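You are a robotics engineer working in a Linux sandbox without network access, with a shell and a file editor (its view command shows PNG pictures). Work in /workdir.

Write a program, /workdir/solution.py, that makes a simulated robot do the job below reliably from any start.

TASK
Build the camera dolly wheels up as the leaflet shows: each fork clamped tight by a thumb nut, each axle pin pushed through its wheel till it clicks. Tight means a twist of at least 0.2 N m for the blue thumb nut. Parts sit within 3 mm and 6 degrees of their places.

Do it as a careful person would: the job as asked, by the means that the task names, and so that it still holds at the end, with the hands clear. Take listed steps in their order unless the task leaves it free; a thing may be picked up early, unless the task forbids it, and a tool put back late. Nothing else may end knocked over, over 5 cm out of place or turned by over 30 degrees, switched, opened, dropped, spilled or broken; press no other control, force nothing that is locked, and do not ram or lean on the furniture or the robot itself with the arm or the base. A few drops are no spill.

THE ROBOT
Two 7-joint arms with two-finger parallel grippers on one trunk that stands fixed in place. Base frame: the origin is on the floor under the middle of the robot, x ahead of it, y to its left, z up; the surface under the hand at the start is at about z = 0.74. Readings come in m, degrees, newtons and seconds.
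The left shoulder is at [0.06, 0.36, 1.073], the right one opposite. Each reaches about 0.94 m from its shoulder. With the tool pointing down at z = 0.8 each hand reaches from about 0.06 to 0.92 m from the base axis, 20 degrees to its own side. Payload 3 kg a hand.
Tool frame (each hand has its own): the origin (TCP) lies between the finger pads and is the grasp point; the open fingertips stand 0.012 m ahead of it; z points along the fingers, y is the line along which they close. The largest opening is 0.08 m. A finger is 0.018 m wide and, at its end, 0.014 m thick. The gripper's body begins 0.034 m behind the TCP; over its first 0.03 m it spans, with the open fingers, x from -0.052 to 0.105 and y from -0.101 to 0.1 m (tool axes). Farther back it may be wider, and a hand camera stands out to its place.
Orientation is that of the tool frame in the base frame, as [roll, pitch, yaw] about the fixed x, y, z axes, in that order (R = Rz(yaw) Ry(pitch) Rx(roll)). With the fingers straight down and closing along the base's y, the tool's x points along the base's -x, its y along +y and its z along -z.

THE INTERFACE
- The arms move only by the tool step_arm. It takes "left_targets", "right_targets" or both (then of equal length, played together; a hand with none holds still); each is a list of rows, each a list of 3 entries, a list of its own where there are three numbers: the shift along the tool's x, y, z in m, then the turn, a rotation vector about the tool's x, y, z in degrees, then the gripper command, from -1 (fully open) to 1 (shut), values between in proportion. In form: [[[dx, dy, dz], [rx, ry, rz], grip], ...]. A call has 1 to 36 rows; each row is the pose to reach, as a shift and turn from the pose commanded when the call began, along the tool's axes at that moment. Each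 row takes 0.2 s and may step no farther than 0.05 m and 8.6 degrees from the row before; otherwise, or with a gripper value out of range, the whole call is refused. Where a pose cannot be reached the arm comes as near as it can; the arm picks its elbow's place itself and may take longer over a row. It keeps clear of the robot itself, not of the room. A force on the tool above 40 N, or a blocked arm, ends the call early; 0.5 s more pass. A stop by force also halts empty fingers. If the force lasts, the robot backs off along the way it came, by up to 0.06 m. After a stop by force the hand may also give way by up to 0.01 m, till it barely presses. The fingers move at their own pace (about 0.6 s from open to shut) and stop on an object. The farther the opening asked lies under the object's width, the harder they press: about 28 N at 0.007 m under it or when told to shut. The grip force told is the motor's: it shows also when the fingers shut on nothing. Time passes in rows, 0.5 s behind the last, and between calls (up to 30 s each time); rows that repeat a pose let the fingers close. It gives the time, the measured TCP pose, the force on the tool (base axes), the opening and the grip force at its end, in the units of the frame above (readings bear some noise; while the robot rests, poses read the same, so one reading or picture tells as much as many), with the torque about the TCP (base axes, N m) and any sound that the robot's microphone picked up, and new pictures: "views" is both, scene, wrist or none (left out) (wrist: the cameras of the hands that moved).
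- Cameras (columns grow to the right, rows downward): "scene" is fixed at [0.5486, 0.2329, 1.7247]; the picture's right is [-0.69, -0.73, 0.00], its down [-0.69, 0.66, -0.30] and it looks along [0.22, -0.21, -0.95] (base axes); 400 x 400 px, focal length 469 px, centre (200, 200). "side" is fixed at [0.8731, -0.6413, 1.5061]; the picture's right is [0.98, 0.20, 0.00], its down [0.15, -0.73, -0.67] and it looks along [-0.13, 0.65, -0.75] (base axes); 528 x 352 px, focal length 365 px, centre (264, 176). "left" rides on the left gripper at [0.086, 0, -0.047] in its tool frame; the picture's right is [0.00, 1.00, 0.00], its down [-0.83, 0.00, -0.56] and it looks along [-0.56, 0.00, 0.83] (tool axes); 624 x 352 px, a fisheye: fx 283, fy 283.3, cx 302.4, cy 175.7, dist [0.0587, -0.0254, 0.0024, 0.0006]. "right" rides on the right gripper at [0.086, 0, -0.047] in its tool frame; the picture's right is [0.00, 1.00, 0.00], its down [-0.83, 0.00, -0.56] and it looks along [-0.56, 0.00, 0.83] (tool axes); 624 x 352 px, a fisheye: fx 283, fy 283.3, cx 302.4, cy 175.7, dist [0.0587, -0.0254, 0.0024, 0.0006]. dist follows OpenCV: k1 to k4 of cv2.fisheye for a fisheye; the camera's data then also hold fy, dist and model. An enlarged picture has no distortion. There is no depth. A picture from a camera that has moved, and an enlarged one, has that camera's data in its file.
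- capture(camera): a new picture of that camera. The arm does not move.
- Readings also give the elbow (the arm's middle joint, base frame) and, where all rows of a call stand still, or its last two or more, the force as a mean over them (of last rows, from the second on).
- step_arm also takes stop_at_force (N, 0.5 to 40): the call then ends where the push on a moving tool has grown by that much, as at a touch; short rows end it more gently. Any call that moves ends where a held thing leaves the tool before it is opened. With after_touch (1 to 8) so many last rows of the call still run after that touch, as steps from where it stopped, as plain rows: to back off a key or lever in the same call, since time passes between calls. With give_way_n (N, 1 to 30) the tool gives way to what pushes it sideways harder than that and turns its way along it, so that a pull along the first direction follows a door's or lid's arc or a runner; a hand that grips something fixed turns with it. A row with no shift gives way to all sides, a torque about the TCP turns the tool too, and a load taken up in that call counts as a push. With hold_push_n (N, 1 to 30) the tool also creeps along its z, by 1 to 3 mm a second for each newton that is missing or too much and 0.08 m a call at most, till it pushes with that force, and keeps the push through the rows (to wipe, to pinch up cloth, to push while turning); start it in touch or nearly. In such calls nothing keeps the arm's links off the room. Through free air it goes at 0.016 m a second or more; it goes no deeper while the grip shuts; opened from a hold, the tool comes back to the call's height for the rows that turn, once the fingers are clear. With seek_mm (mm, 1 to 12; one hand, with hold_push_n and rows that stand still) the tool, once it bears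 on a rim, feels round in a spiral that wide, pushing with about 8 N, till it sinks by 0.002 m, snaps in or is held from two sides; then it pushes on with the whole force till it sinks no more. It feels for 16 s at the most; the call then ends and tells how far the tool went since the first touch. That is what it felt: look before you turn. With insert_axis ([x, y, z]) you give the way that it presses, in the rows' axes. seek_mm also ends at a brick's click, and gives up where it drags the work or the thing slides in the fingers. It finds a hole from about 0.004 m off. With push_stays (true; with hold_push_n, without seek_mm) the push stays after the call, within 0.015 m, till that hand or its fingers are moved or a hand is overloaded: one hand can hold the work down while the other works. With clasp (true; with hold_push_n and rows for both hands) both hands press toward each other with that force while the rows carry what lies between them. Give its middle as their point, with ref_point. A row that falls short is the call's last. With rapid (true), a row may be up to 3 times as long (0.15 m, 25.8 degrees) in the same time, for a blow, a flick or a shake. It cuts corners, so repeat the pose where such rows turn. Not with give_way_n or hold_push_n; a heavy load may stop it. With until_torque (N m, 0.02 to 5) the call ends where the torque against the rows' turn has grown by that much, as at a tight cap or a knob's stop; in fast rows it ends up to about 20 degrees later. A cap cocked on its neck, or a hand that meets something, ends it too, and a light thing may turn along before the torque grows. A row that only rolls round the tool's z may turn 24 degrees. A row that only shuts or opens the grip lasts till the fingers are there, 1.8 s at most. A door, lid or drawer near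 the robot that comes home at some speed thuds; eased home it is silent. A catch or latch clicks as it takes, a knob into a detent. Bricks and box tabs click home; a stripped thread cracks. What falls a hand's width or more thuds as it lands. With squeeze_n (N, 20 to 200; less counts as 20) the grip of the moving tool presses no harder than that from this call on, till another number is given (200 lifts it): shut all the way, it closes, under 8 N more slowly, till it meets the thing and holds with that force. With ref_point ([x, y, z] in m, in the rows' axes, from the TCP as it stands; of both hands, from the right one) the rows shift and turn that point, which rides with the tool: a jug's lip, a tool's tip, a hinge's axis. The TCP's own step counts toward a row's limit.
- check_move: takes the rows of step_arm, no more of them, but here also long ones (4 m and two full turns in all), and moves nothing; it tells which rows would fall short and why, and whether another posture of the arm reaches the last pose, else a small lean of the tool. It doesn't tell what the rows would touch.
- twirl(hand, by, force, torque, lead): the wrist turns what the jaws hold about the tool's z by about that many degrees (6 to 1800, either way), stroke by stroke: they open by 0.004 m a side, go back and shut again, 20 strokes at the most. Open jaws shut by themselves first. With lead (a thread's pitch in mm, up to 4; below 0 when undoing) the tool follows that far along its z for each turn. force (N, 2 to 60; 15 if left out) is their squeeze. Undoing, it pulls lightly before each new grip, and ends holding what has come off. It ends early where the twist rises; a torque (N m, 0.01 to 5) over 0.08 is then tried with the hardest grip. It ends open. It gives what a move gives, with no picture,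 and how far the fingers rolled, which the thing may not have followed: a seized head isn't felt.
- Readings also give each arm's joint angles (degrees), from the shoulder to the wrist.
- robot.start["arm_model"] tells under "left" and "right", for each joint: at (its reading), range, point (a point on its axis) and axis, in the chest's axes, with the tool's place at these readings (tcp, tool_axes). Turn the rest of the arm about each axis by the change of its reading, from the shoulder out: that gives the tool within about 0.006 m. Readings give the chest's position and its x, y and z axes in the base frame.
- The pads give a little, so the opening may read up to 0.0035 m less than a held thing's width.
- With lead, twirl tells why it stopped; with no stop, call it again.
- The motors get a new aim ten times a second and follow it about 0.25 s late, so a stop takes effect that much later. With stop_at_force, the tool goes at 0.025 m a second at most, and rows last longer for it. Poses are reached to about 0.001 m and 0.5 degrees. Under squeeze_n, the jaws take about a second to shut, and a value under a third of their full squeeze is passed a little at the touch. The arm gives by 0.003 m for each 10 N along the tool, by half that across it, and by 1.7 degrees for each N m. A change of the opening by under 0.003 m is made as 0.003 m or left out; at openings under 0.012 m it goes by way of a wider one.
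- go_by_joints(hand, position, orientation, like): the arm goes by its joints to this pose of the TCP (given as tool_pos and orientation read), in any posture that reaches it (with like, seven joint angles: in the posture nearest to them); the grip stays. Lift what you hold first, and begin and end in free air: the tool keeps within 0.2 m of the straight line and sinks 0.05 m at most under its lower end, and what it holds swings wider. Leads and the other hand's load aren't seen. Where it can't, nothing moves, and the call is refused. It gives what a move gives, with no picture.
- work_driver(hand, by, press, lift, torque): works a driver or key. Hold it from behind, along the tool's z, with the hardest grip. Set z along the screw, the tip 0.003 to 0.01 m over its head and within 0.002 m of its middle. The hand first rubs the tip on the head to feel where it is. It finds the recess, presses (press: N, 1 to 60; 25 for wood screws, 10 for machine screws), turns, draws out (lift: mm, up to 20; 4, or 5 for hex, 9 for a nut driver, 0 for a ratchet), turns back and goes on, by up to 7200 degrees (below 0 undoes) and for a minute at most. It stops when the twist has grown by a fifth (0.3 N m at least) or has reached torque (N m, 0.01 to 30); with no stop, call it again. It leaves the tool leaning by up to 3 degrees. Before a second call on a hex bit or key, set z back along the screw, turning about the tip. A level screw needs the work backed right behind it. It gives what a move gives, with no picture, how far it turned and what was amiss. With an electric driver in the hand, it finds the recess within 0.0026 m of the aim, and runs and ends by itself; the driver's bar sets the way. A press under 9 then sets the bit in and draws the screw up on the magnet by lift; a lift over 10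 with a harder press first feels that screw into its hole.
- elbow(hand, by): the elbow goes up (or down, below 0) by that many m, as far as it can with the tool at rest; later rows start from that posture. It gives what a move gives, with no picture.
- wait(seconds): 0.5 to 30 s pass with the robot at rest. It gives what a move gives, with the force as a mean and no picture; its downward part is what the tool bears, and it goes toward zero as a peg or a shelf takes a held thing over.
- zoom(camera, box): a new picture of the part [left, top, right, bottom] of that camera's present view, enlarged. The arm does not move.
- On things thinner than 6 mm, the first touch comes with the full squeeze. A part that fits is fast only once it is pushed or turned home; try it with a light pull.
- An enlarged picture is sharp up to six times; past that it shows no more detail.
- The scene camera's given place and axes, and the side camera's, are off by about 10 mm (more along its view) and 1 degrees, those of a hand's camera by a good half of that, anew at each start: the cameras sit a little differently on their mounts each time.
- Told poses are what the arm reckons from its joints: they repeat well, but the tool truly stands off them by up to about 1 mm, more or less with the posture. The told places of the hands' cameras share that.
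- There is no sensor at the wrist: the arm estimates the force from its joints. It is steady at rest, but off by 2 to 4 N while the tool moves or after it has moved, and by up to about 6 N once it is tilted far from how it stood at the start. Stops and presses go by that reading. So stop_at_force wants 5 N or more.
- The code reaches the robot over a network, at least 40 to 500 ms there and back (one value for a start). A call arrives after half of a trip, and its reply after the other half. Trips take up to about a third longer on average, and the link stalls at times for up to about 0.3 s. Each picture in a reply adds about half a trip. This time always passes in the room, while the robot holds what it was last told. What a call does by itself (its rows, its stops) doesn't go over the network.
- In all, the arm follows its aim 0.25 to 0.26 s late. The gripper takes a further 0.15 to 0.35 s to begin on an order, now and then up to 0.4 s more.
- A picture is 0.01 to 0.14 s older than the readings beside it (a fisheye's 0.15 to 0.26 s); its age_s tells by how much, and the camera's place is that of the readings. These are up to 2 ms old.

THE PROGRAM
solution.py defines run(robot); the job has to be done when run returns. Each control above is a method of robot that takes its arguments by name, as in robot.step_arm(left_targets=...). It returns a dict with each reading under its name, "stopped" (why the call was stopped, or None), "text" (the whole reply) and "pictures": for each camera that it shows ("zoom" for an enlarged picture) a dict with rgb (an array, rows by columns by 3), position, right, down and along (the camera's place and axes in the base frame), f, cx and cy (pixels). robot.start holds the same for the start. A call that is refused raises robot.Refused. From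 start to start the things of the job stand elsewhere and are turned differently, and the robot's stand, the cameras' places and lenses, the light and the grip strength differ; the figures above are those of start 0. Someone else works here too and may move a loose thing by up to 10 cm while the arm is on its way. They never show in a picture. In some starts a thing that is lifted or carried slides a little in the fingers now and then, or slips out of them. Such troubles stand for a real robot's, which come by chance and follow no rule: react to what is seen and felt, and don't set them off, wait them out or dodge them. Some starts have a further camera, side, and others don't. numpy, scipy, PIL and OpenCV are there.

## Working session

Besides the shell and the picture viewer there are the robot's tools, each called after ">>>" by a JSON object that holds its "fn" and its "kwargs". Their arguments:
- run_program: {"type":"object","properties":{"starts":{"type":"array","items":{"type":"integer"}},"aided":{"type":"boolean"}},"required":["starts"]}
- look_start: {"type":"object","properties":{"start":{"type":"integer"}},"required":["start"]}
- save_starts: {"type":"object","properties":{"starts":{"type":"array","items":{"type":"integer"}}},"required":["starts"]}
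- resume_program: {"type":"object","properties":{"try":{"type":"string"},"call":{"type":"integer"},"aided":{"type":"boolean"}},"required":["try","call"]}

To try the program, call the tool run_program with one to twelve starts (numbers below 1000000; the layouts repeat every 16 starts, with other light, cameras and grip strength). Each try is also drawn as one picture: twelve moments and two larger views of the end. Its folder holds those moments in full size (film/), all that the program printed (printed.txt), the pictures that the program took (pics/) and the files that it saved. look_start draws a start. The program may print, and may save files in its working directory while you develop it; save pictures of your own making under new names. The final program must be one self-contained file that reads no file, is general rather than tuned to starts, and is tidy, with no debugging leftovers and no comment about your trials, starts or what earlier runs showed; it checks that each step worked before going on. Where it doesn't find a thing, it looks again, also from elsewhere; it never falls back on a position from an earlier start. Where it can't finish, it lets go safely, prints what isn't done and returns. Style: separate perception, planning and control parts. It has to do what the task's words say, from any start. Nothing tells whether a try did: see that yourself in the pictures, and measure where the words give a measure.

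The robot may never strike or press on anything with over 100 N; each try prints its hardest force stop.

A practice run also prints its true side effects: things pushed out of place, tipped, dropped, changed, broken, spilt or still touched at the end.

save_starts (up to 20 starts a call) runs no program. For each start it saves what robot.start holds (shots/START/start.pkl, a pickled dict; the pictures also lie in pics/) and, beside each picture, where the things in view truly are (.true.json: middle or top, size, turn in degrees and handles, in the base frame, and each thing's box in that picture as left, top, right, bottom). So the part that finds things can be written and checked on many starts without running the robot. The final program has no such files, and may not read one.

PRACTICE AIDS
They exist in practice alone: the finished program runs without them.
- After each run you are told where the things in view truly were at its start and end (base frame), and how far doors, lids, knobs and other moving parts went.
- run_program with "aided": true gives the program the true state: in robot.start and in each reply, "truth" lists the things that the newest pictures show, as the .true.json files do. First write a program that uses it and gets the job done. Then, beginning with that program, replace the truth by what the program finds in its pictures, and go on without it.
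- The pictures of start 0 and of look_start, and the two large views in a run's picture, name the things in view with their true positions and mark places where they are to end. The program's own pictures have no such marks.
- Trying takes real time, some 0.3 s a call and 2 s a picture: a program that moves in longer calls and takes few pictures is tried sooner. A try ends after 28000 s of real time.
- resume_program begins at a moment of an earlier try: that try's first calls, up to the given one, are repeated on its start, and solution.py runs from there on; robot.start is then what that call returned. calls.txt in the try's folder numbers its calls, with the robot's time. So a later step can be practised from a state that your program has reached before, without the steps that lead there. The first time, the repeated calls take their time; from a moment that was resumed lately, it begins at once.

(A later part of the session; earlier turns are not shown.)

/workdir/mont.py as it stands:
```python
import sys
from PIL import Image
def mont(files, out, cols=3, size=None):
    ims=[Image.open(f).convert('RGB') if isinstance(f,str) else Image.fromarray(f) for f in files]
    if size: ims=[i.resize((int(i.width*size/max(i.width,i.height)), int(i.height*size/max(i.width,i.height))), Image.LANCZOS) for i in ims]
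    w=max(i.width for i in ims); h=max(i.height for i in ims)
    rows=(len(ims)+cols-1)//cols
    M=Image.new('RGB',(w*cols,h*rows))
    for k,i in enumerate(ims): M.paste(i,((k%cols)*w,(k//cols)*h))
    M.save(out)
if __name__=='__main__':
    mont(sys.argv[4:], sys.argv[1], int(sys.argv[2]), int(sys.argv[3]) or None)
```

View /workdir/m1.png

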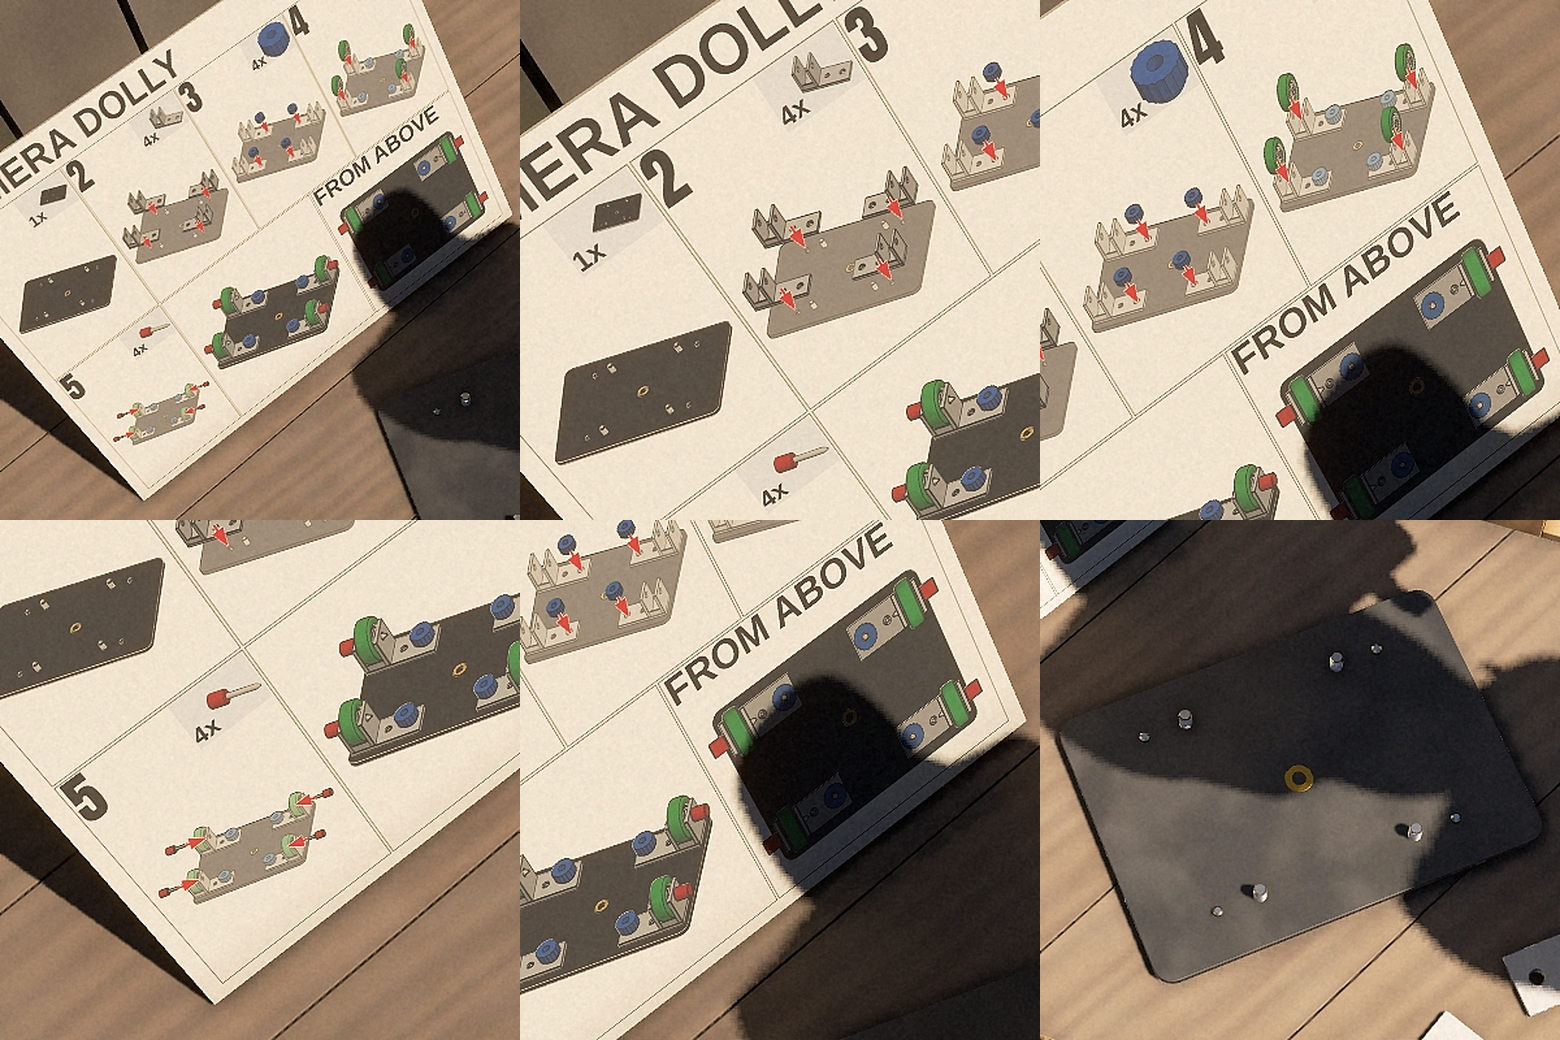

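View /workdir/m2.png

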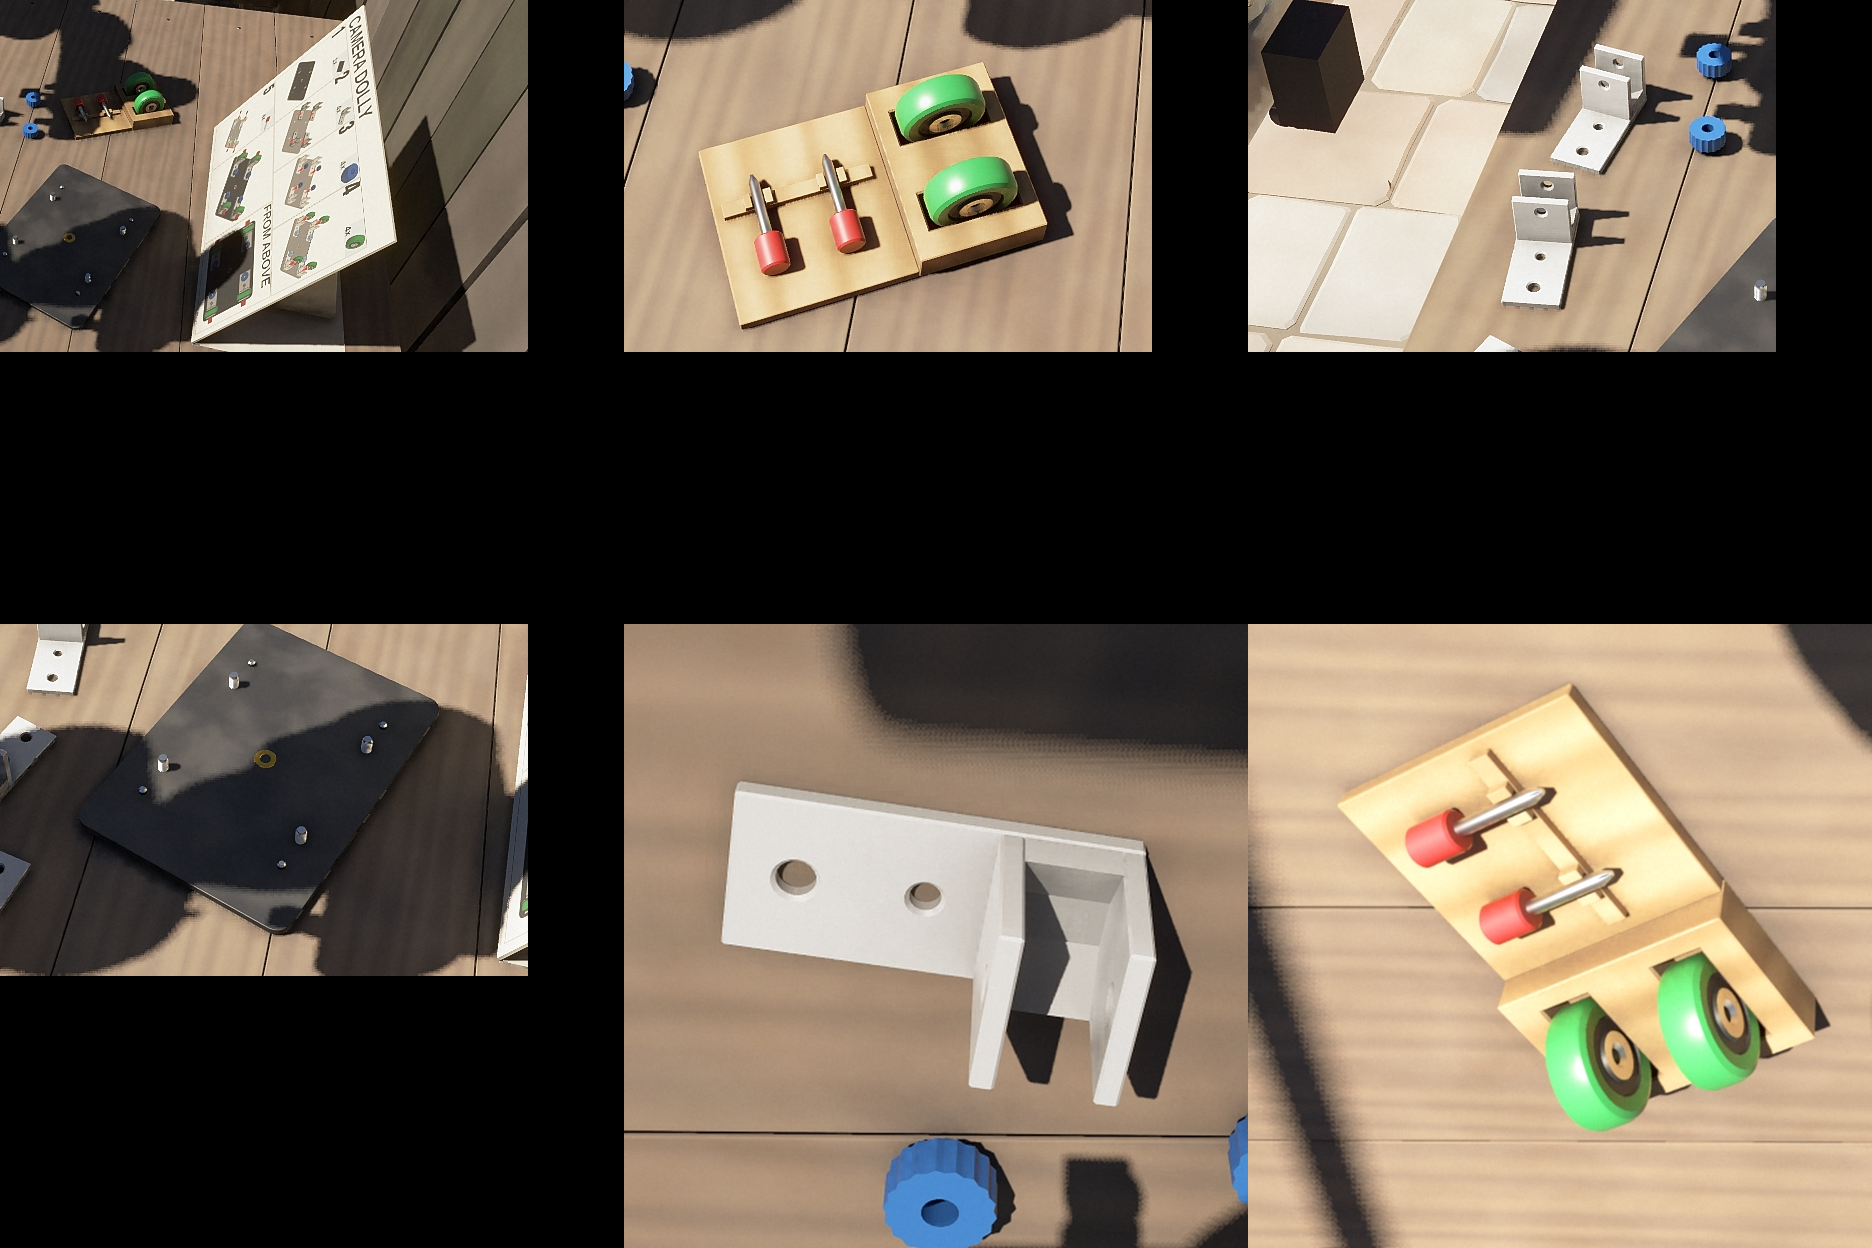

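```bash
cd /workdir; python3 mont.py m1.png 4 0 $(for i in $(seq 0 15); do echo shots/$i/pics/000_scene.png; done); cat > lay.py <<'EOF'
import json,glob,pickle
for i in range(16):
    th={}
    for f in glob.glob(f'shots/{i}/pics/*.true.json'):
        for t in json.load(open(f))['things']:
            th[(t['name'],tuple(t['centre']))]=t
    s=pickle.load(open(f'shots/{i}/start.pkl','rb'))
    print('--',i, list(s['pictures'].keys()), s['left_tool_pos'], s['right_tool_pos'], s['pictures']['scene']['position'], s['chest position'])
    names=sorted(set(k[0] for k in th))
    for n in names:
        L=[t for k,t in th.items() if k[0]==n]
        L.sort(key=lambda t:t['centre'][1])
        print('  ',n,L[0]['size'],L[0]['foot_top_z'],' '.join('(%.3f,%.3f,%d)'%(t['centre'][0],t['centre'][1],t['yaw']) for t in L))
EOF
python3 lay.py
```

```text
-- 0 ['scene', 'right', 'left', 'side'] [0.5055, 0.1711, 0.9924] [0.5885, -0.225, 1.0575] [0.5486 0.2329 1.7247] [-0.0, 0.0001, 1.0729]
   axle pin [0.015, 0.015, 0.054] [0.748, 0.763] (0.774,-0.358,-124) (0.775,0.221,-125) (0.813,0.239,-125)
   blue thumb nut [0.026, 0.026, 0.016] [0.74, 0.756] (0.653,-0.375,-97) (0.666,-0.294,-106) (0.699,0.160,-117) (0.687,0.239,-118)
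   dolly deck [0.25, 0.18, 0.021] [0.74, 0.761] (0.801,-0.048,-111)
   dolly wheel [0.05, 0.05, 0.018] [0.746, 0.796] (0.881,-0.326,-153) (0.858,-0.282,-153) (0.886,0.244,-153) (0.864,0.289,-153)
   wheel fork [0.041, 0.038, 0.084] [0.74, 0.782] (0.624,-0.210,-105) (0.605,-0.089,-111) (0.615,0.029,96) (0.620,0.159,80)
-- 1 ['scene', 'right', 'left', 'side'] [0.542, 0.2678, 1.0512] [0.4968, -0.2261, 1.0331] [ 0.453  -0.2529  1.7563] [-0.0001, 0.0, 1.0731]
   axle pin [0.015, 0.015, 0.054] [0.748, 0.763] (0.800,-0.324,-150) (0.727,0.254,-145) (0.768,0.258,-145)
   blue thumb nut [0.026, 0.026, 0.016] [0.74, 0.756] (0.701,-0.389,-98) (0.733,-0.283,-68) (0.594,0.208,-120) (0.661,0.280,-76)
   dolly deck [0.25, 0.18, 0.021] [0.74, 0.761] (0.766,-0.017,-87)
   dolly wheel [0.05, 0.05, 0.018] [0.746, 0.796] (0.910,-0.343,-180) (0.909,-0.293,-180) (0.839,0.238,-172) (0.834,0.288,-172)
   wheel fork [0.041, 0.038, 0.084] [0.74, 0.782] (0.628,-0.217,-78) (0.593,-0.107,-89) (0.597,0.012,92) (0.622,0.127,79)
-- 2 ['scene', 'right', 'left', 'side'] [0.6584, 0.2286, 1.036] [0.6074, -0.2426, 1.047] [ 0.8949 -0.0887  1.7969] [-0.0001, -0.0001, 1.0731]
   axle pin [0.015, 0.015, 0.054] [0.748, 0.763] (0.811,-0.307,-153) (0.793,0.257,-160) (0.752,0.263,-160)
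   blue thumb nut [0.026, 0.026, 0.016] [0.74, 0.756] (0.680,-0.345,-91) (0.606,-0.303,-119) (0.676,0.159,-80) (0.606,0.245,-93)
   dolly deck [0.25, 0.18, 0.021] [0.74, 0.761] (0.782,-0.019,-89)
   dolly wheel [0.05, 0.05, 0.018] [0.746, 0.796] (0.921,-0.332,177) (0.922,-0.282,177) (0.856,0.218,172) (0.864,0.267,172)
   wheel fork [0.041, 0.038, 0.084] [0.74, 0.782] (0.645,-0.219,-82) (0.646,-0.065,-78) (0.604,0.044,98) (0.618,0.153,85)
-- 3 ['scene', 'right', 'left', 'side'] [0.5108, 0.2228, 0.9837] [0.4902, -0.2145, 1.0432] [0.5546 0.0138 1.7487] [-0.0, 0.0001, 1.0729]
   axle pin [0.015, 0.015, 0.054] [0.748, 0.763] (0.744,-0.291,-172) (0.848,0.221,-164) (0.807,0.231,-164)
   blue thumb nut [0.026, 0.026, 0.016] [0.74, 0.756] (0.635,-0.362,-98) (0.605,-0.289,-120) (0.697,0.160,-85) (0.721,0.287,-72)
   dolly deck [0.25, 0.18, 0.021] [0.74, 0.761] (0.787,-0.020,-76)
   dolly wheel [0.05, 0.05, 0.018] [0.746, 0.796] (0.839,-0.350,159) (0.857,-0.303,159) (0.908,0.178,168) (0.919,0.227,168)
   wheel fork [0.041, 0.038, 0.084] [0.74, 0.782] (0.632,-0.208,-88) (0.615,-0.099,-80) (0.604,0.033,88) (0.618,0.162,98)
-- 4 ['scene', 'right', 'left', 'side'] [0.5826, 0.2069, 1.0723] [0.4508, -0.7342, 0.9847] [ 0.3069 -0.2733  1.9043] [0.0001, 0.0001, 1.0728]
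   axle pin [0.015, 0.015, 0.054] [0.748, 0.763] (0.764,-0.324,-153) (0.746,0.204,-137) (0.787,0.214,-137)
   blue thumb nut [0.026, 0.026, 0.016] [0.74, 0.756] (0.708,-0.395,-97) (0.704,-0.302,-101) (0.627,0.227,-77) (0.644,0.291,-64)
   dolly deck [0.25, 0.18, 0.021] [0.74, 0.761] (0.809,-0.071,-94)
   dolly wheel [0.05, 0.05, 0.018] [0.746, 0.796] (0.873,-0.349,177) (0.875,-0.299,177) (0.859,0.202,-165) (0.848,0.251,-165)
   wheel fork [0.041, 0.038, 0.084] [0.74, 0.782] (0.641,-0.207,-117) (0.670,-0.088,-95) (0.634,0.027,82) (0.649,0.143,63)
-- 5 ['scene', 'right', 'left', 'side'] [0.4648, 0.2562, 0.9859] [0.6397, -0.2258, 1.0114] [ 0.8453 -0.0224  1.777 ] [0.0, 0.0001, 1.0729]
   axle pin [0.015, 0.015, 0.054] [0.748, 0.763] (0.762,-0.296,-113) (0.815,0.234,-171) (0.775,0.249,-171)
   blue thumb nut [0.026, 0.026, 0.016] [0.74, 0.756] (0.721,-0.400,-63) (0.672,-0.303,-91) (0.610,0.235,-117) (0.658,0.263,-100)
   dolly deck [0.25, 0.18, 0.021] [0.74, 0.761] (0.770,-0.005,-97)
   dolly wheel [0.05, 0.05, 0.018] [0.746, 0.796] (0.861,-0.244,-142) (0.829,-0.205,-142) (0.869,0.185,161) (0.886,0.231,161)
   wheel fork [0.041, 0.038, 0.084] [0.74, 0.782] (0.662,-0.229,-100) (0.620,-0.109,-89) (0.608,0.018,86) (0.618,0.142,83)
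-- 6 ['scene', 'right', 'left', 'side'] [0.477, 0.2221, 1.0625] [0.5368, -0.2542, 1.0675] [0.5566 0.0035 1.8169] [0.0, -0.0, 1.073]
   axle pin [0.015, 0.015, 0.054] [0.748, 0.763] (0.737,-0.310,-145) (0.752,0.241,-138) (0.793,0.250,-138)
   blue thumb nut [0.026, 0.026, 0.016] [0.74, 0.756] (0.672,-0.343,-96) (0.623,-0.306,-108) (0.685,0.192,-87) (0.615,0.284,-92)
   dolly deck [0.25, 0.18, 0.021] [0.74, 0.761] (0.819,-0.032,-62)
   dolly wheel [0.05, 0.05, 0.018] [0.746, 0.796] (0.849,-0.318,-174) (0.843,-0.269,-174) (0.865,0.238,-166) (0.855,0.286,-166)
   wheel fork [0.041, 0.038, 0.084] [0.74, 0.782] (0.610,-0.204,-75) (0.625,-0.087,-91) (0.641,0.022,90) (0.596,0.153,89)
-- 7 ['scene', 'right', 'left', 'side'] [0.5916, 0.3045, 0.9897] [0.5087, -0.1856, 1.083] [ 0.5368 -0.2904  1.69  ] [-0.0, 0.0001, 1.0729]
   axle pin [0.015, 0.015, 0.054] [0.748, 0.763] (0.745,-0.261,-161) (0.853,0.222,-174) (0.814,0.239,-174)
   blue thumb nut [0.026, 0.026, 0.016] [0.74, 0.756] (0.638,-0.287,-80) (0.666,-0.201,-102) (0.734,0.160,-111) (0.635,0.241,-52)
   dolly deck [0.25, 0.18, 0.021] [0.74, 0.761] (0.788,-0.024,-94)
   dolly wheel [0.05, 0.05, 0.018] [0.746, 0.796] (0.850,-0.300,169) (0.858,-0.251,169) (0.904,0.169,158) (0.924,0.215,158)
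   wheel fork [0.041, 0.038, 0.084] [0.74, 0.782] (0.590,-0.212,-89) (0.645,-0.090,-100) (0.638,0.032,82) (0.627,0.138,107)
-- 8 ['scene', 'right', 'left', 'side'] [0.4926, 0.1995, 1.0177] [0.5054, -0.1401, 1.0157] [ 0.4977 -0.2154  1.7214] [0.0001, -0.0001, 1.073]
   axle pin [0.015, 0.015, 0.054] [0.748, 0.763] (0.729,-0.281,-154) (0.792,0.277,178) (0.756,0.298,178)
   blue thumb nut [0.026, 0.026, 0.016] [0.74, 0.756] (0.622,-0.296,-99) (0.755,-0.196,-93) (0.615,0.249,-115) (0.664,0.267,-84)
   dolly deck [0.25, 0.18, 0.021] [0.74, 0.761] (0.805,0.005,-109)
   dolly wheel [0.05, 0.05, 0.018] [0.746, 0.796] (0.838,-0.308,176) (0.840,-0.258,176) (0.835,0.217,150) (0.861,0.260,150)
   wheel fork [0.041, 0.038, 0.084] [0.74, 0.782] (0.613,-0.212,-85) (0.620,-0.105,-80) (0.598,0.026,98) (0.632,0.141,107)
-- 9 ['scene', 'right', 'left', 'side'] [0.4806, 0.2228, 1.0286] [0.5946, -0.2106, 1.0488] [0.5387 0.0198 1.7693] [-0.0001, -0.0, 1.0732]
   axle pin [0.015, 0.015, 0.054] [0.748, 0.763] (0.750,-0.240,177) (0.740,0.257,-150) (0.782,0.258,-150)
   blue thumb nut [0.026, 0.026, 0.016] [0.74, 0.756] (0.664,-0.353,-65) (0.590,-0.266,-83) (0.591,0.260,-87) (0.679,0.295,-85)
   dolly deck [0.25, 0.18, 0.021] [0.74, 0.761] (0.792,0.001,-73)
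   dolly wheel [0.05, 0.05, 0.018] [0.746, 0.796] (0.832,-0.316,147) (0.858,-0.273,147) (0.851,0.231,-178) (0.850,0.281,-178)
   wheel fork [0.041, 0.038, 0.084] [0.74, 0.782] (0.666,-0.229,-90) (0.591,-0.104,-86) (0.624,0.044,91) (0.593,0.165,97)
-- 10 ['scene', 'right', 'left', 'side'] [0.6049, 0.1947, 1.0577] [0.5532, -0.2965, 1.0097] [ 0.5147 -0.2988  1.7344] [0.0001, -0.0001, 1.073]
   axle pin [0.015, 0.015, 0.054] [0.748, 0.763] (0.746,-0.312,-163) (0.841,0.186,-166) (0.801,0.197,-166)
   blue thumb nut [0.026, 0.026, 0.016] [0.74, 0.756] (0.639,-0.366,-102) (0.658,-0.309,-110) (0.717,0.229,-69) (0.796,0.317,-57)
   dolly deck [0.25, 0.18, 0.021] [0.74, 0.761] (0.785,-0.067,-86)
   dolly wheel [0.05, 0.05, 0.018] [0.746, 0.796] (0.850,-0.355,168) (0.860,-0.305,168) (0.900,0.142,167) (0.913,0.190,167)
   wheel fork [0.041, 0.038, 0.084] [0.74, 0.782] (0.612,-0.228,-83) (0.625,-0.093,-79) (0.692,0.140,93) (0.599,0.147,105)
-- 11 ['scene', 'right', 'left', 'side'] [0.5421, 0.2001, 1.0094] [0.4747, -0.2354, 1.0139] [0.5605 0.2352 1.77  ] [0.0, 0.0, 1.073]
   axle pin [0.015, 0.015, 0.054] [0.748, 0.763] (0.756,-0.273,-137) (0.806,0.259,-149) (0.848,0.260,-149)
   blue thumb nut [0.026, 0.026, 0.016] [0.74, 0.756] (0.747,-0.374,-120) (0.621,-0.327,-63) (0.620,0.259,-84) (0.691,0.266,-111)
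   dolly deck [0.25, 0.18, 0.021] [0.74, 0.761] (0.759,-0.032,-92)
   dolly wheel [0.05, 0.05, 0.018] [0.746, 0.796] (0.868,-0.266,-166) (0.855,-0.218,-166) (0.917,0.234,-177) (0.916,0.284,-177)
   wheel fork [0.041, 0.038, 0.084] [0.74, 0.782] (0.627,-0.222,-90) (0.604,-0.104,-85) (0.604,0.020,90) (0.622,0.144,80)
-- 12 ['scene', 'right', 'left', 'side'] [0.5409, 0.2819, 1.0332] [0.5777, -0.2338, 0.9774] [ 0.9055 -0.2947  1.7317] [0.0, -0.0, 1.073]
   axle pin [0.015, 0.015, 0.054] [0.748, 0.763] (0.778,-0.333,-136) (0.743,0.263,-146) (0.785,0.267,-146)
   blue thumb nut [0.026, 0.026, 0.016] [0.74, 0.756] (0.653,-0.365,-80) (0.635,-0.303,-66) (0.701,0.170,-83) (0.606,0.284,-106)
   dolly deck [0.25, 0.18, 0.021] [0.74, 0.761] (0.812,-0.065,-75)
   dolly wheel [0.05, 0.05, 0.018] [0.746, 0.796] (0.890,-0.324,-165) (0.876,-0.276,-165) (0.855,0.245,-174) (0.851,0.295,-174)
   wheel fork [0.041, 0.038, 0.084] [0.74, 0.782] (0.629,-0.195,-90) (0.653,-0.089,-100) (0.615,0.027,98) (0.617,0.139,87)
-- 13 ['scene', 'right', 'left', 'side'] [0.6155, 0.2632, 0.9742] [0.4619, -0.7225, 0.9978] [ 0.4415 -0.4932  1.8551] [-0.0, 0.0001, 1.0731]
   axle pin [0.015, 0.015, 0.054] [0.748, 0.763] (0.757,-0.299,-143) (0.811,0.199,-135) (0.852,0.210,-135)
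   blue thumb nut [0.026, 0.026, 0.016] [0.74, 0.756] (0.697,-0.395,-93) (0.634,-0.301,-71) (0.704,0.157,-94) (0.711,0.311,-87)
   dolly deck [0.25, 0.18, 0.021] [0.74, 0.761] (0.763,-0.013,-90)
   dolly wheel [0.05, 0.05, 0.018] [0.746, 0.796] (0.869,-0.304,-172) (0.861,-0.254,-172) (0.925,0.202,-163) (0.911,0.250,-163)
   wheel fork [0.041, 0.038, 0.084] [0.74, 0.782] (0.631,-0.208,-79) (0.618,-0.104,-84) (0.609,0.011,99) (0.619,0.122,69)
-- 14 ['scene', 'right', 'left', 'side'] [0.6324, 0.2888, 1.0027] [0.596, -0.1806, 1.0204] [ 0.4189 -0.3934  2.0854] [-0.0001, -0.0001, 1.0729]
   axle pin [0.015, 0.015, 0.054] [0.748, 0.763] (0.746,-0.283,-159) (0.751,0.208,-137) (0.792,0.218,-137)
   blue thumb nut [0.026, 0.026, 0.016] [0.74, 0.756] (0.652,-0.367,-115) (0.651,-0.310,-117) (0.657,0.265,-77) (0.601,0.271,-124)
   dolly deck [0.25, 0.18, 0.021] [0.74, 0.761] (0.795,-0.013,-106)
   dolly wheel [0.05, 0.05, 0.018] [0.746, 0.796] (0.853,-0.318,172) (0.859,-0.268,172) (0.865,0.208,-164) (0.853,0.257,-164)
   wheel fork [0.041, 0.038, 0.084] [0.74, 0.782] (0.628,-0.193,-88) (0.593,-0.089,-99) (0.608,0.018,72) (0.627,0.155,78)
-- 15 ['scene', 'right', 'left', 'side'] [0.5929, 0.3268, 1.0219] [0.5791, -0.26, 1.0284] [0.5793 0.0459 1.8001] [0.0001, -0.0, 1.073]
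   axle pin [0.015, 0.015, 0.054] [0.748, 0.763] (0.758,-0.304,-132) (0.791,0.247,-137) (0.831,0.257,-137)
   blue thumb nut [0.026, 0.026, 0.016] [0.74, 0.756] (0.631,-0.368,-70) (0.663,-0.309,-54) (0.720,0.192,-111) (0.620,0.294,-82)
   dolly deck [0.25, 0.18, 0.021] [0.74, 0.761] (0.774,-0.007,-82)
   dolly wheel [0.05, 0.05, 0.018] [0.746, 0.796] (0.869,-0.287,-161) (0.852,-0.240,-161) (0.904,0.246,-165) (0.892,0.294,-165)
   wheel fork [0.041, 0.038, 0.084] [0.74, 0.782] (0.631,-0.228,-71) (0.614,-0.087,-93) (0.628,0.014,88) (0.630,0.167,92)
```

View /workdir/m1.png

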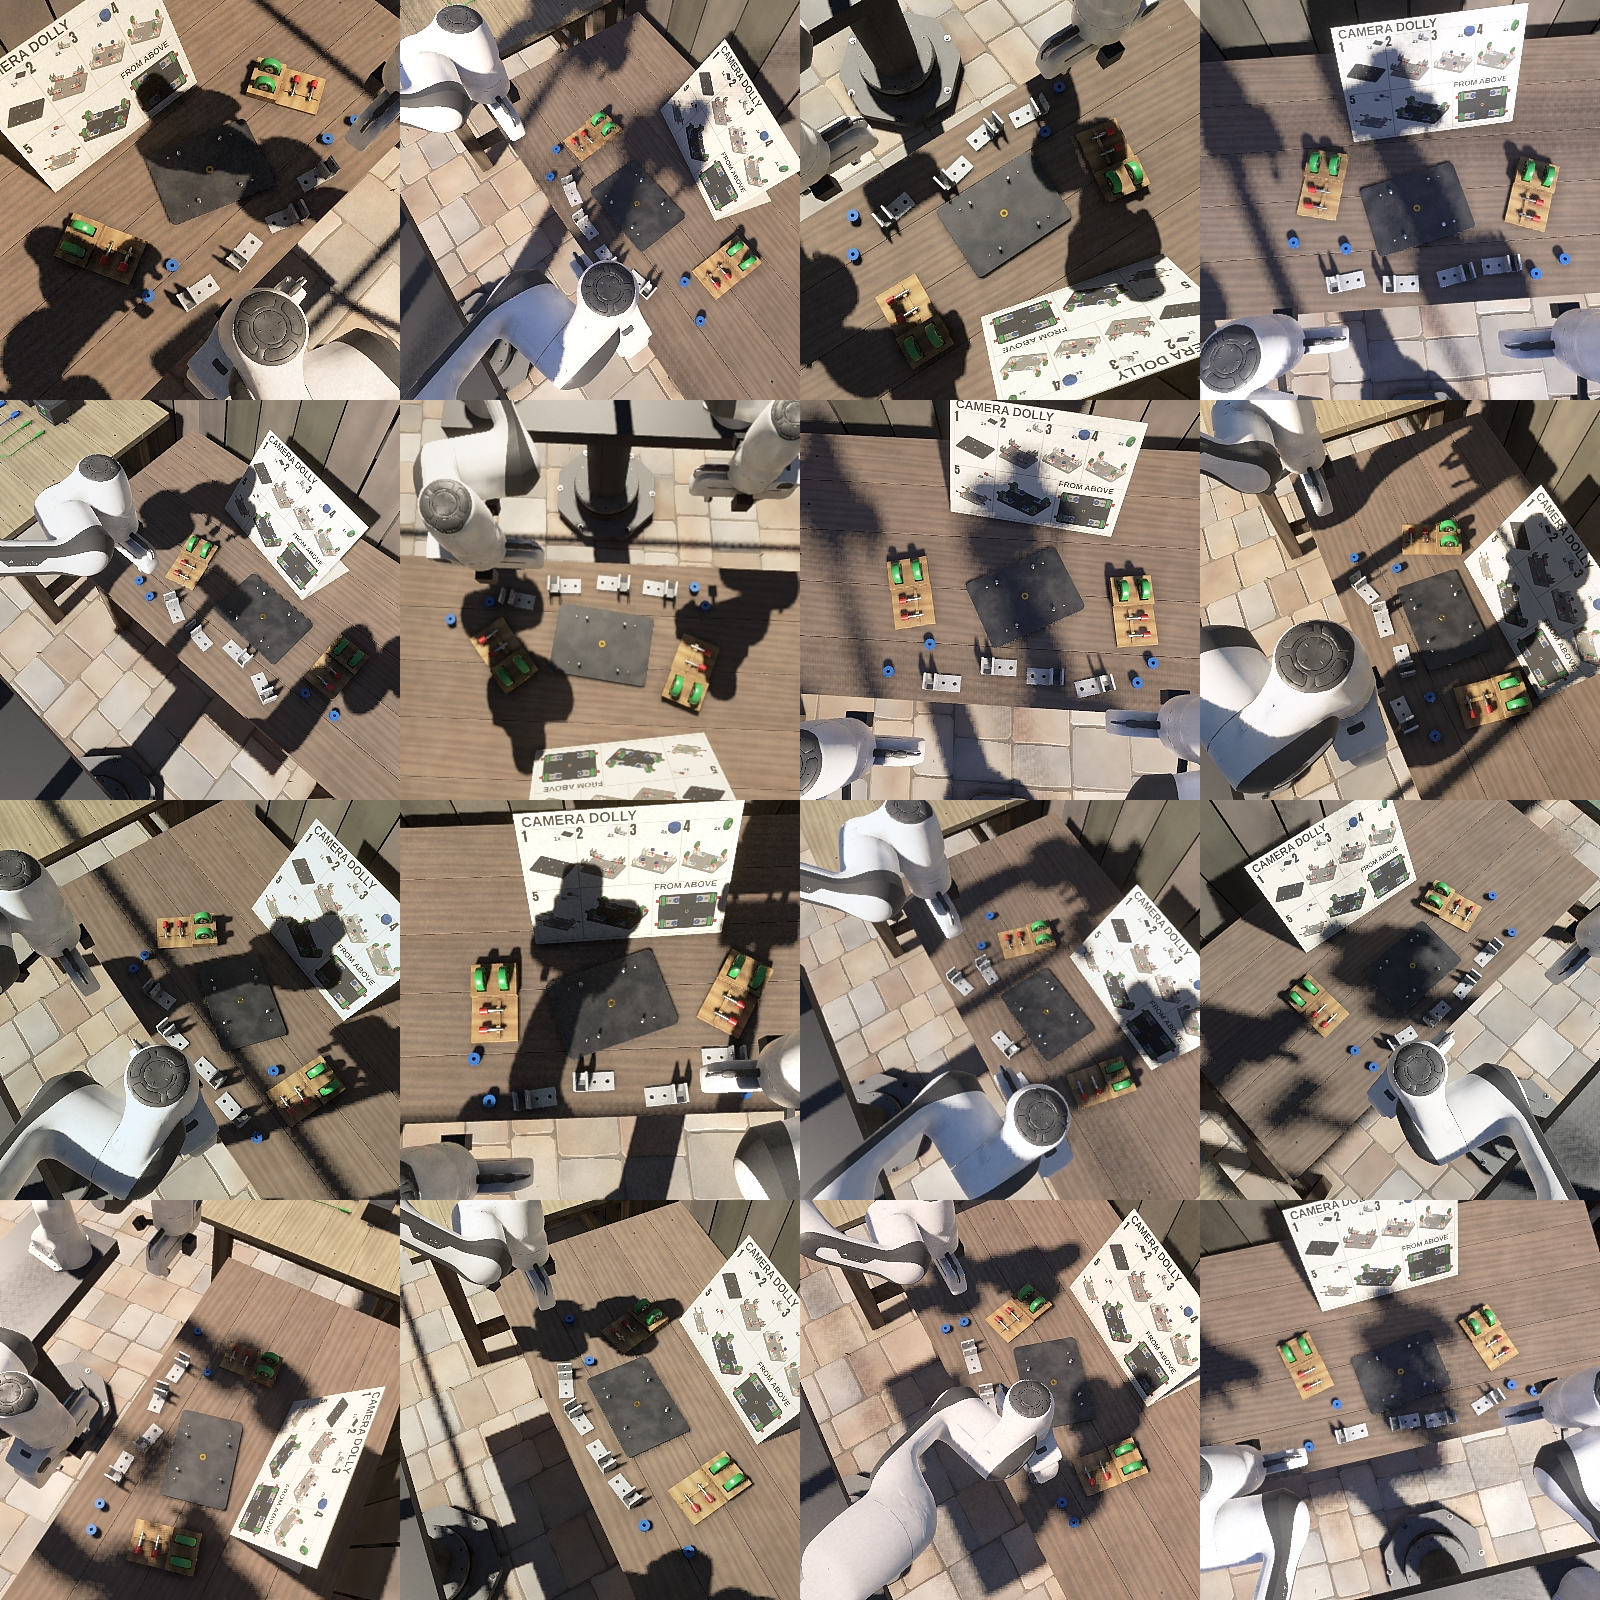

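```bash
mkdir -p /workdir/dev; cd /workdir; cat > dev/lib0.py <<'EOF'
import numpy as np, pickle
from scipy.spatial.transform import Rotation as Rot
def Rdown(psi, pitch=0.0, roll=0.0):
    """tool orientation: heading psi (deg) of camera look; pitch>0 leans the fingers toward the heading"""
    return (Rot.from_euler('z',psi,degrees=True)*Rot.from_euler('y',-pitch,degrees=True)*Rot.from_euler('x',roll,degrees=True)).as_matrix() @ np.diag([-1.,1,-1])
class Dev:
    def __init__(s, robot):
        s.robot=robot; s.last=robot.start; s.grip={h:1-2*min(robot.start[h+'_width'],.08)/.08 for h in('left','right')}
        for h in s.grip:
            if robot.start[h+'_grasp_force']>5: s.grip[h]=1
        s.log=[]
    def note(s,r,tag=''):
        s.last=r; return r
    def pose(s,h):
        return np.array(s.last[h+'_tool_pos']), Rot.from_euler('xyz',s.last[h+'_orientation'],degrees=True).as_matrix()
    def rows(s,h,p,R,step=0.04,ang=8,grip=None):
        p0,R0=s.pose(h); d=R0.T@(np.array(p)-p0); rv=Rot.from_matrix(R0.T@R).as_rotvec(degrees=True)
        n=max(1,int(np.ceil(max(np.linalg.norm(d)/step,np.linalg.norm(rv)/ang))))
        g=s.grip[h] if grip is None else grip
        return [[(d*(k+1)/n).tolist(),(rv*(k+1)/n).tolist(),g] for k in range(n)]
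    def go(s,h,p,R=None,step=0.04,fine=0,**kw):
        if R is None: R=s.pose(h)[1]
        for it in range(1+fine):
            while True:
                rows=s.rows(h,p,R,step)
                r=s.note(s.robot.step_arm(**{h+'_targets':rows[:36]},views='none',**kw))
                if r['stopped']: print('stopped',r['stopped']); return r
                if len(rows)<=36: break
        return r
    def rel(s,h,d,n=1,rv=(0,0,0),**kw):
        R0=s.pose(h)[1]; d=R0.T@np.array(d,float); rv=R0.T@np.array(rv,float)
        return s.note(s.robot.step_arm(**{h+'_targets':[[(d*(k+1)/n).tolist(),(rv*(k+1)/n).tolist(),s.grip[h]] for k in range(n)]},views='none',**kw))
    def jaw(s,h,w,**kw):
        s.grip[h]=float(np.clip(1-2*w/0.08,-1,1))
        return s.note(s.robot.step_arm(**{h+'_targets':[[[0,0,0],[0,0,0],s.grip[h]]]*2},views='none',**kw))
    def show(s,h,tag=''):
        r=s.last
        print(tag,'t=%.1f'%r['time_s'],r[h+'_tool_pos'],r[h+'_orientation'],'F',r[h+'_force'],'T',r[h+'_wrist_torque'],'w',r[h+'_width'],r[h+'_grasp_force'],r['stopped'], {k:v for k,v in r.items() if 'sound' in k})
    def keep(s,r,cam,tag):
        s.log.append(dict(tag=tag,cam=cam,pic=r['pictures'].get('zoom',r['pictures'].get(cam)),read={k:v for k,v in r.items() if k not in('pictures','text')}))
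    def cap(s,cam,tag=''):
        r=s.note(s.robot.capture(camera=cam)); s.keep(r,cam,tag); return r['pictures'][cam]
    def zoom(s,cam,box,tag=''):
        r=s.note(s.robot.zoom(camera=cam,box=[int(b) for b in box])); s.keep(r,cam,tag); return r['pictures']['zoom']
    def save(s,name='log.pkl'):
        pickle.dump(s.log,open(name,'wb'))
def fish(pic,P):
    d=np.asarray(P)-pic['position']; x,y,z=d@pic['right'],d@pic['down'],d@pic['along']
    r=np.hypot(x,y)+1e-12; th=np.arctan2(r,z); k=pic['dist']
    td=th*(1+k[0]*th**2+k[1]*th**4+k[2]*th**6+k[3]*th**8)
    return np.stack([pic['cx']+pic['f']*td*x/r,pic['cy']+pic['fy']*td*y/r],-1)
def campose(psi,pitch,target,dist):
    R=Rdown(psi,pitch); along=R@np.array([-0.56,0,0.828]); c=np.array(target)-dist*along
    return c-R@np.array([0.086,0,-0.047]),R
EOF
cat > solution.py <<'EOF'
import sys; sys.path.insert(0,'/workdir/dev')
from lib0 import *
def run(robot):
    D=Dev(robot); h='left'
    def look(psi,pitch,T,dist,half,tag):
        p,R=campose(psi,pitch,T,dist)
        D.go(h,p,R); D.show(h,tag); print('   want',p.round(4), D.last[h+'_joint angles'])
        D.zoom(h,[302-half,176-half,302+half,176+half],tag)
    D.go('right',[0.55,-0.40,1.0],Rdown(0))
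    F=[0.62,0.159,0.755]
    look(0,-34,F,0.2,75,'fork')
    print(D.last['text'])
    look(0,0,F,0.2,75,'fork')
    look(-45,0,F,0.2,75,'fork')
    look(-90,0,F,0.2,75,'fork')
    look(-90,20,F,0.22,75,'fork')
    look(-135,0,F,0.2,75,'fork')
    look(-180,-10,F,0.2,75,'fork')
    look(-90,-34,F,0.2,75,'fork')
    look(0,-20,F,0.2,75,'fork')
    look(60,0,F,0.2,75,'fork')
    look(85,0,F,0.2,75,'fork')
    K=[0.801,-0.048,0.75]
    look(0,0,K,0.3,150,'deck')
    look(0,-25,K,0.3,150,'deck')
    look(-60,0,K,0.3,150,'deck')
    look(-110,0,K,0.3,150,'deck')
    K=[0.83,0.25,0.76]
    look(-70,0,K,0.24,110,'rack')
    look(0,0,K,0.24,110,'rack')
    look(0,-30,K,0.24,110,'rack')
    D.cap(h,'full')
    D.save()
EOF
```

```text
(no output)
```

>>> {"fn": "run_program", "kwargs": {"starts": [0], "aided": true}}

```text
start 0: the program crashed; ended at 4 s after 3 calls; force stops 0; side effects: none; picture: runs/004_start0/film.png
truly, at the start (base frame, m): dolly deck middle [0.801, -0.048, 0.75], turned -111.0 degrees; wheel fork middle [0.615, 0.029, 0.761], turned 96.0 degrees; dolly wheel middle [0.864, 0.289, 0.771], turned -153.0 degrees; wheel fork middle [0.62, 0.159, 0.761], turned 80.0 degrees; dolly wheel middle [0.886, 0.244, 0.771], turned -153.0 degrees; wheel fork middle [0.605, -0.089, 0.761], turned -111.0 degrees; dolly wheel middle [0.858, -0.282, 0.771], turned -153.0 degrees; wheel fork middle [0.624, -0.21, 0.761], turned -105.0 degrees; dolly wheel middle [0.881, -0.326, 0.771], turned -153.0 degrees; blue thumb nut middle [0.699, 0.16, 0.748], turned -117.0 degrees; axle pin middle [0.775, 0.221, 0.756], turned -125.0 degrees; blue thumb nut middle [0.687, 0.239, 0.748], turned -118.0 degrees; axle pin middle [0.813, 0.239,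 0.756], turned -125.0 degrees; blue thumb nut middle [0.653, -0.375, 0.748], turned -97.0 degrees; axle pin middle [0.774, -0.358, 0.756], turned -124.0 degrees; blue thumb nut middle [0.666, -0.294, 0.748], turned -106.0 degrees
truly, at the end (base frame, m): dolly deck middle [0.801, -0.048, 0.75], turned -111.0 degrees; wheel fork middle [0.615, 0.029, 0.761], turned 96.0 degrees; dolly wheel middle [0.864, 0.289, 0.771], turned -153.0 degrees; wheel fork middle [0.62, 0.159, 0.761], turned 80.0 degrees; dolly wheel middle [0.886, 0.244, 0.771], turned -153.0 degrees; wheel fork middle [0.605, -0.089, 0.761], turned -111.0 degrees; dolly wheel middle [0.858, -0.282, 0.771], turned -153.0 degrees; wheel fork middle [0.624, -0.21, 0.761], turned -105.0 degrees; dolly wheel middle [0.881, -0.326, 0.771], turned -153.0 degrees; blue thumb nut middle [0.699, 0.16, 0.748], turned -117.0 degrees; axle pin middle [0.775, 0.221, 0.756], turned -125.0 degrees; blue thumb nut middle [0.687, 0.239, 0.748], turned -118.0 degrees; axle pin middle [0.813, 0.239, 0.756], turned -125.0 degrees; blue thumb nut middle [0.653, -0.375, 0.748], turned -97.0 degrees; axle pin middle [0.774, -0.358, 0.756], turned -124.0 degrees; blue thumb nut middle [0.666, -0.294, 0.748], turned -106.0 degrees
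fork t=3.5 [0.6646, 0.1591, 0.8684] [-179.8, -33.9, 179.7] F [-0.1, -0.6, 0.9] T [-0.03, 0.01, -0.16] w 0.08 0.1 None {}
   want [0.6648 0.159  0.8679] [12.3, 51.8, 4.9, 67.8, 5.3, 93.3, 15.0]
4.00 times; it has an f, cx and cy of its own
Traceback (most recent call last):
  File "solution.py", line 13, in run
    look(0,0,F,0.2,75,'fork')
    ~~~~^^^^^^^^^^^^^^^^^^^^^
  File "solution.py", line 7, in look
    D.go(h,p,R); D.show(h,tag); print('   want',p.round(4), D.last[h+'_joint angles'])
    ~~~~^^^^^^^
  File "/workdir/dev/lib0.py", line 25, in go
    rows=s.rows(h,p,R,step)
  File "/workdir/dev/lib0.py", line 17, in rows
    p0,R0=s.pose(h); d=R0.T@(np.array(p)-p0); rv=Rot.from_matrix(R0.T@R).as_rotvec(degrees=True)
          ~~~~~~^^^
  File "/workdir/dev/lib0.py", line 15, in pose
    return np.array(s.last[h+'_tool_pos']), Rot.from_euler('xyz',s.last[h+'_orientation'],degrees=True).as_matrix()
                    ~~~~~~^^^^^^^^^^^^^^^
KeyError: 'left_tool_pos'
```

```bash
cd /workdir; python3 - <<'EOF'
s=open('dev/lib0.py').read()
s=s.replace("s.last=r; return r","s.last={**{k:v for k,v in s.last.items() if 'sound' not in k},**r}; return r")
s=s.replace("read={k:v for k,v in r.items()","read={k:v for k,v in s.last.items()")
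open('dev/lib0.py','w').write(s)
EOF
cat runs/004_start0/printed.txt | head -5
```

```text
fork t=3.5 [0.6646, 0.1591, 0.8684] [-179.8, -33.9, 179.7] F [-0.1, -0.6, 0.9] T [-0.03, 0.01, -0.16] w 0.08 0.1 None {}
   want [0.6648 0.159  0.8679] [12.3, 51.8, 4.9, 67.8, 5.3, 93.3, 15.0]
4.00 times; it has an f, cx and cy of its own
Traceback (most recent call last):
```

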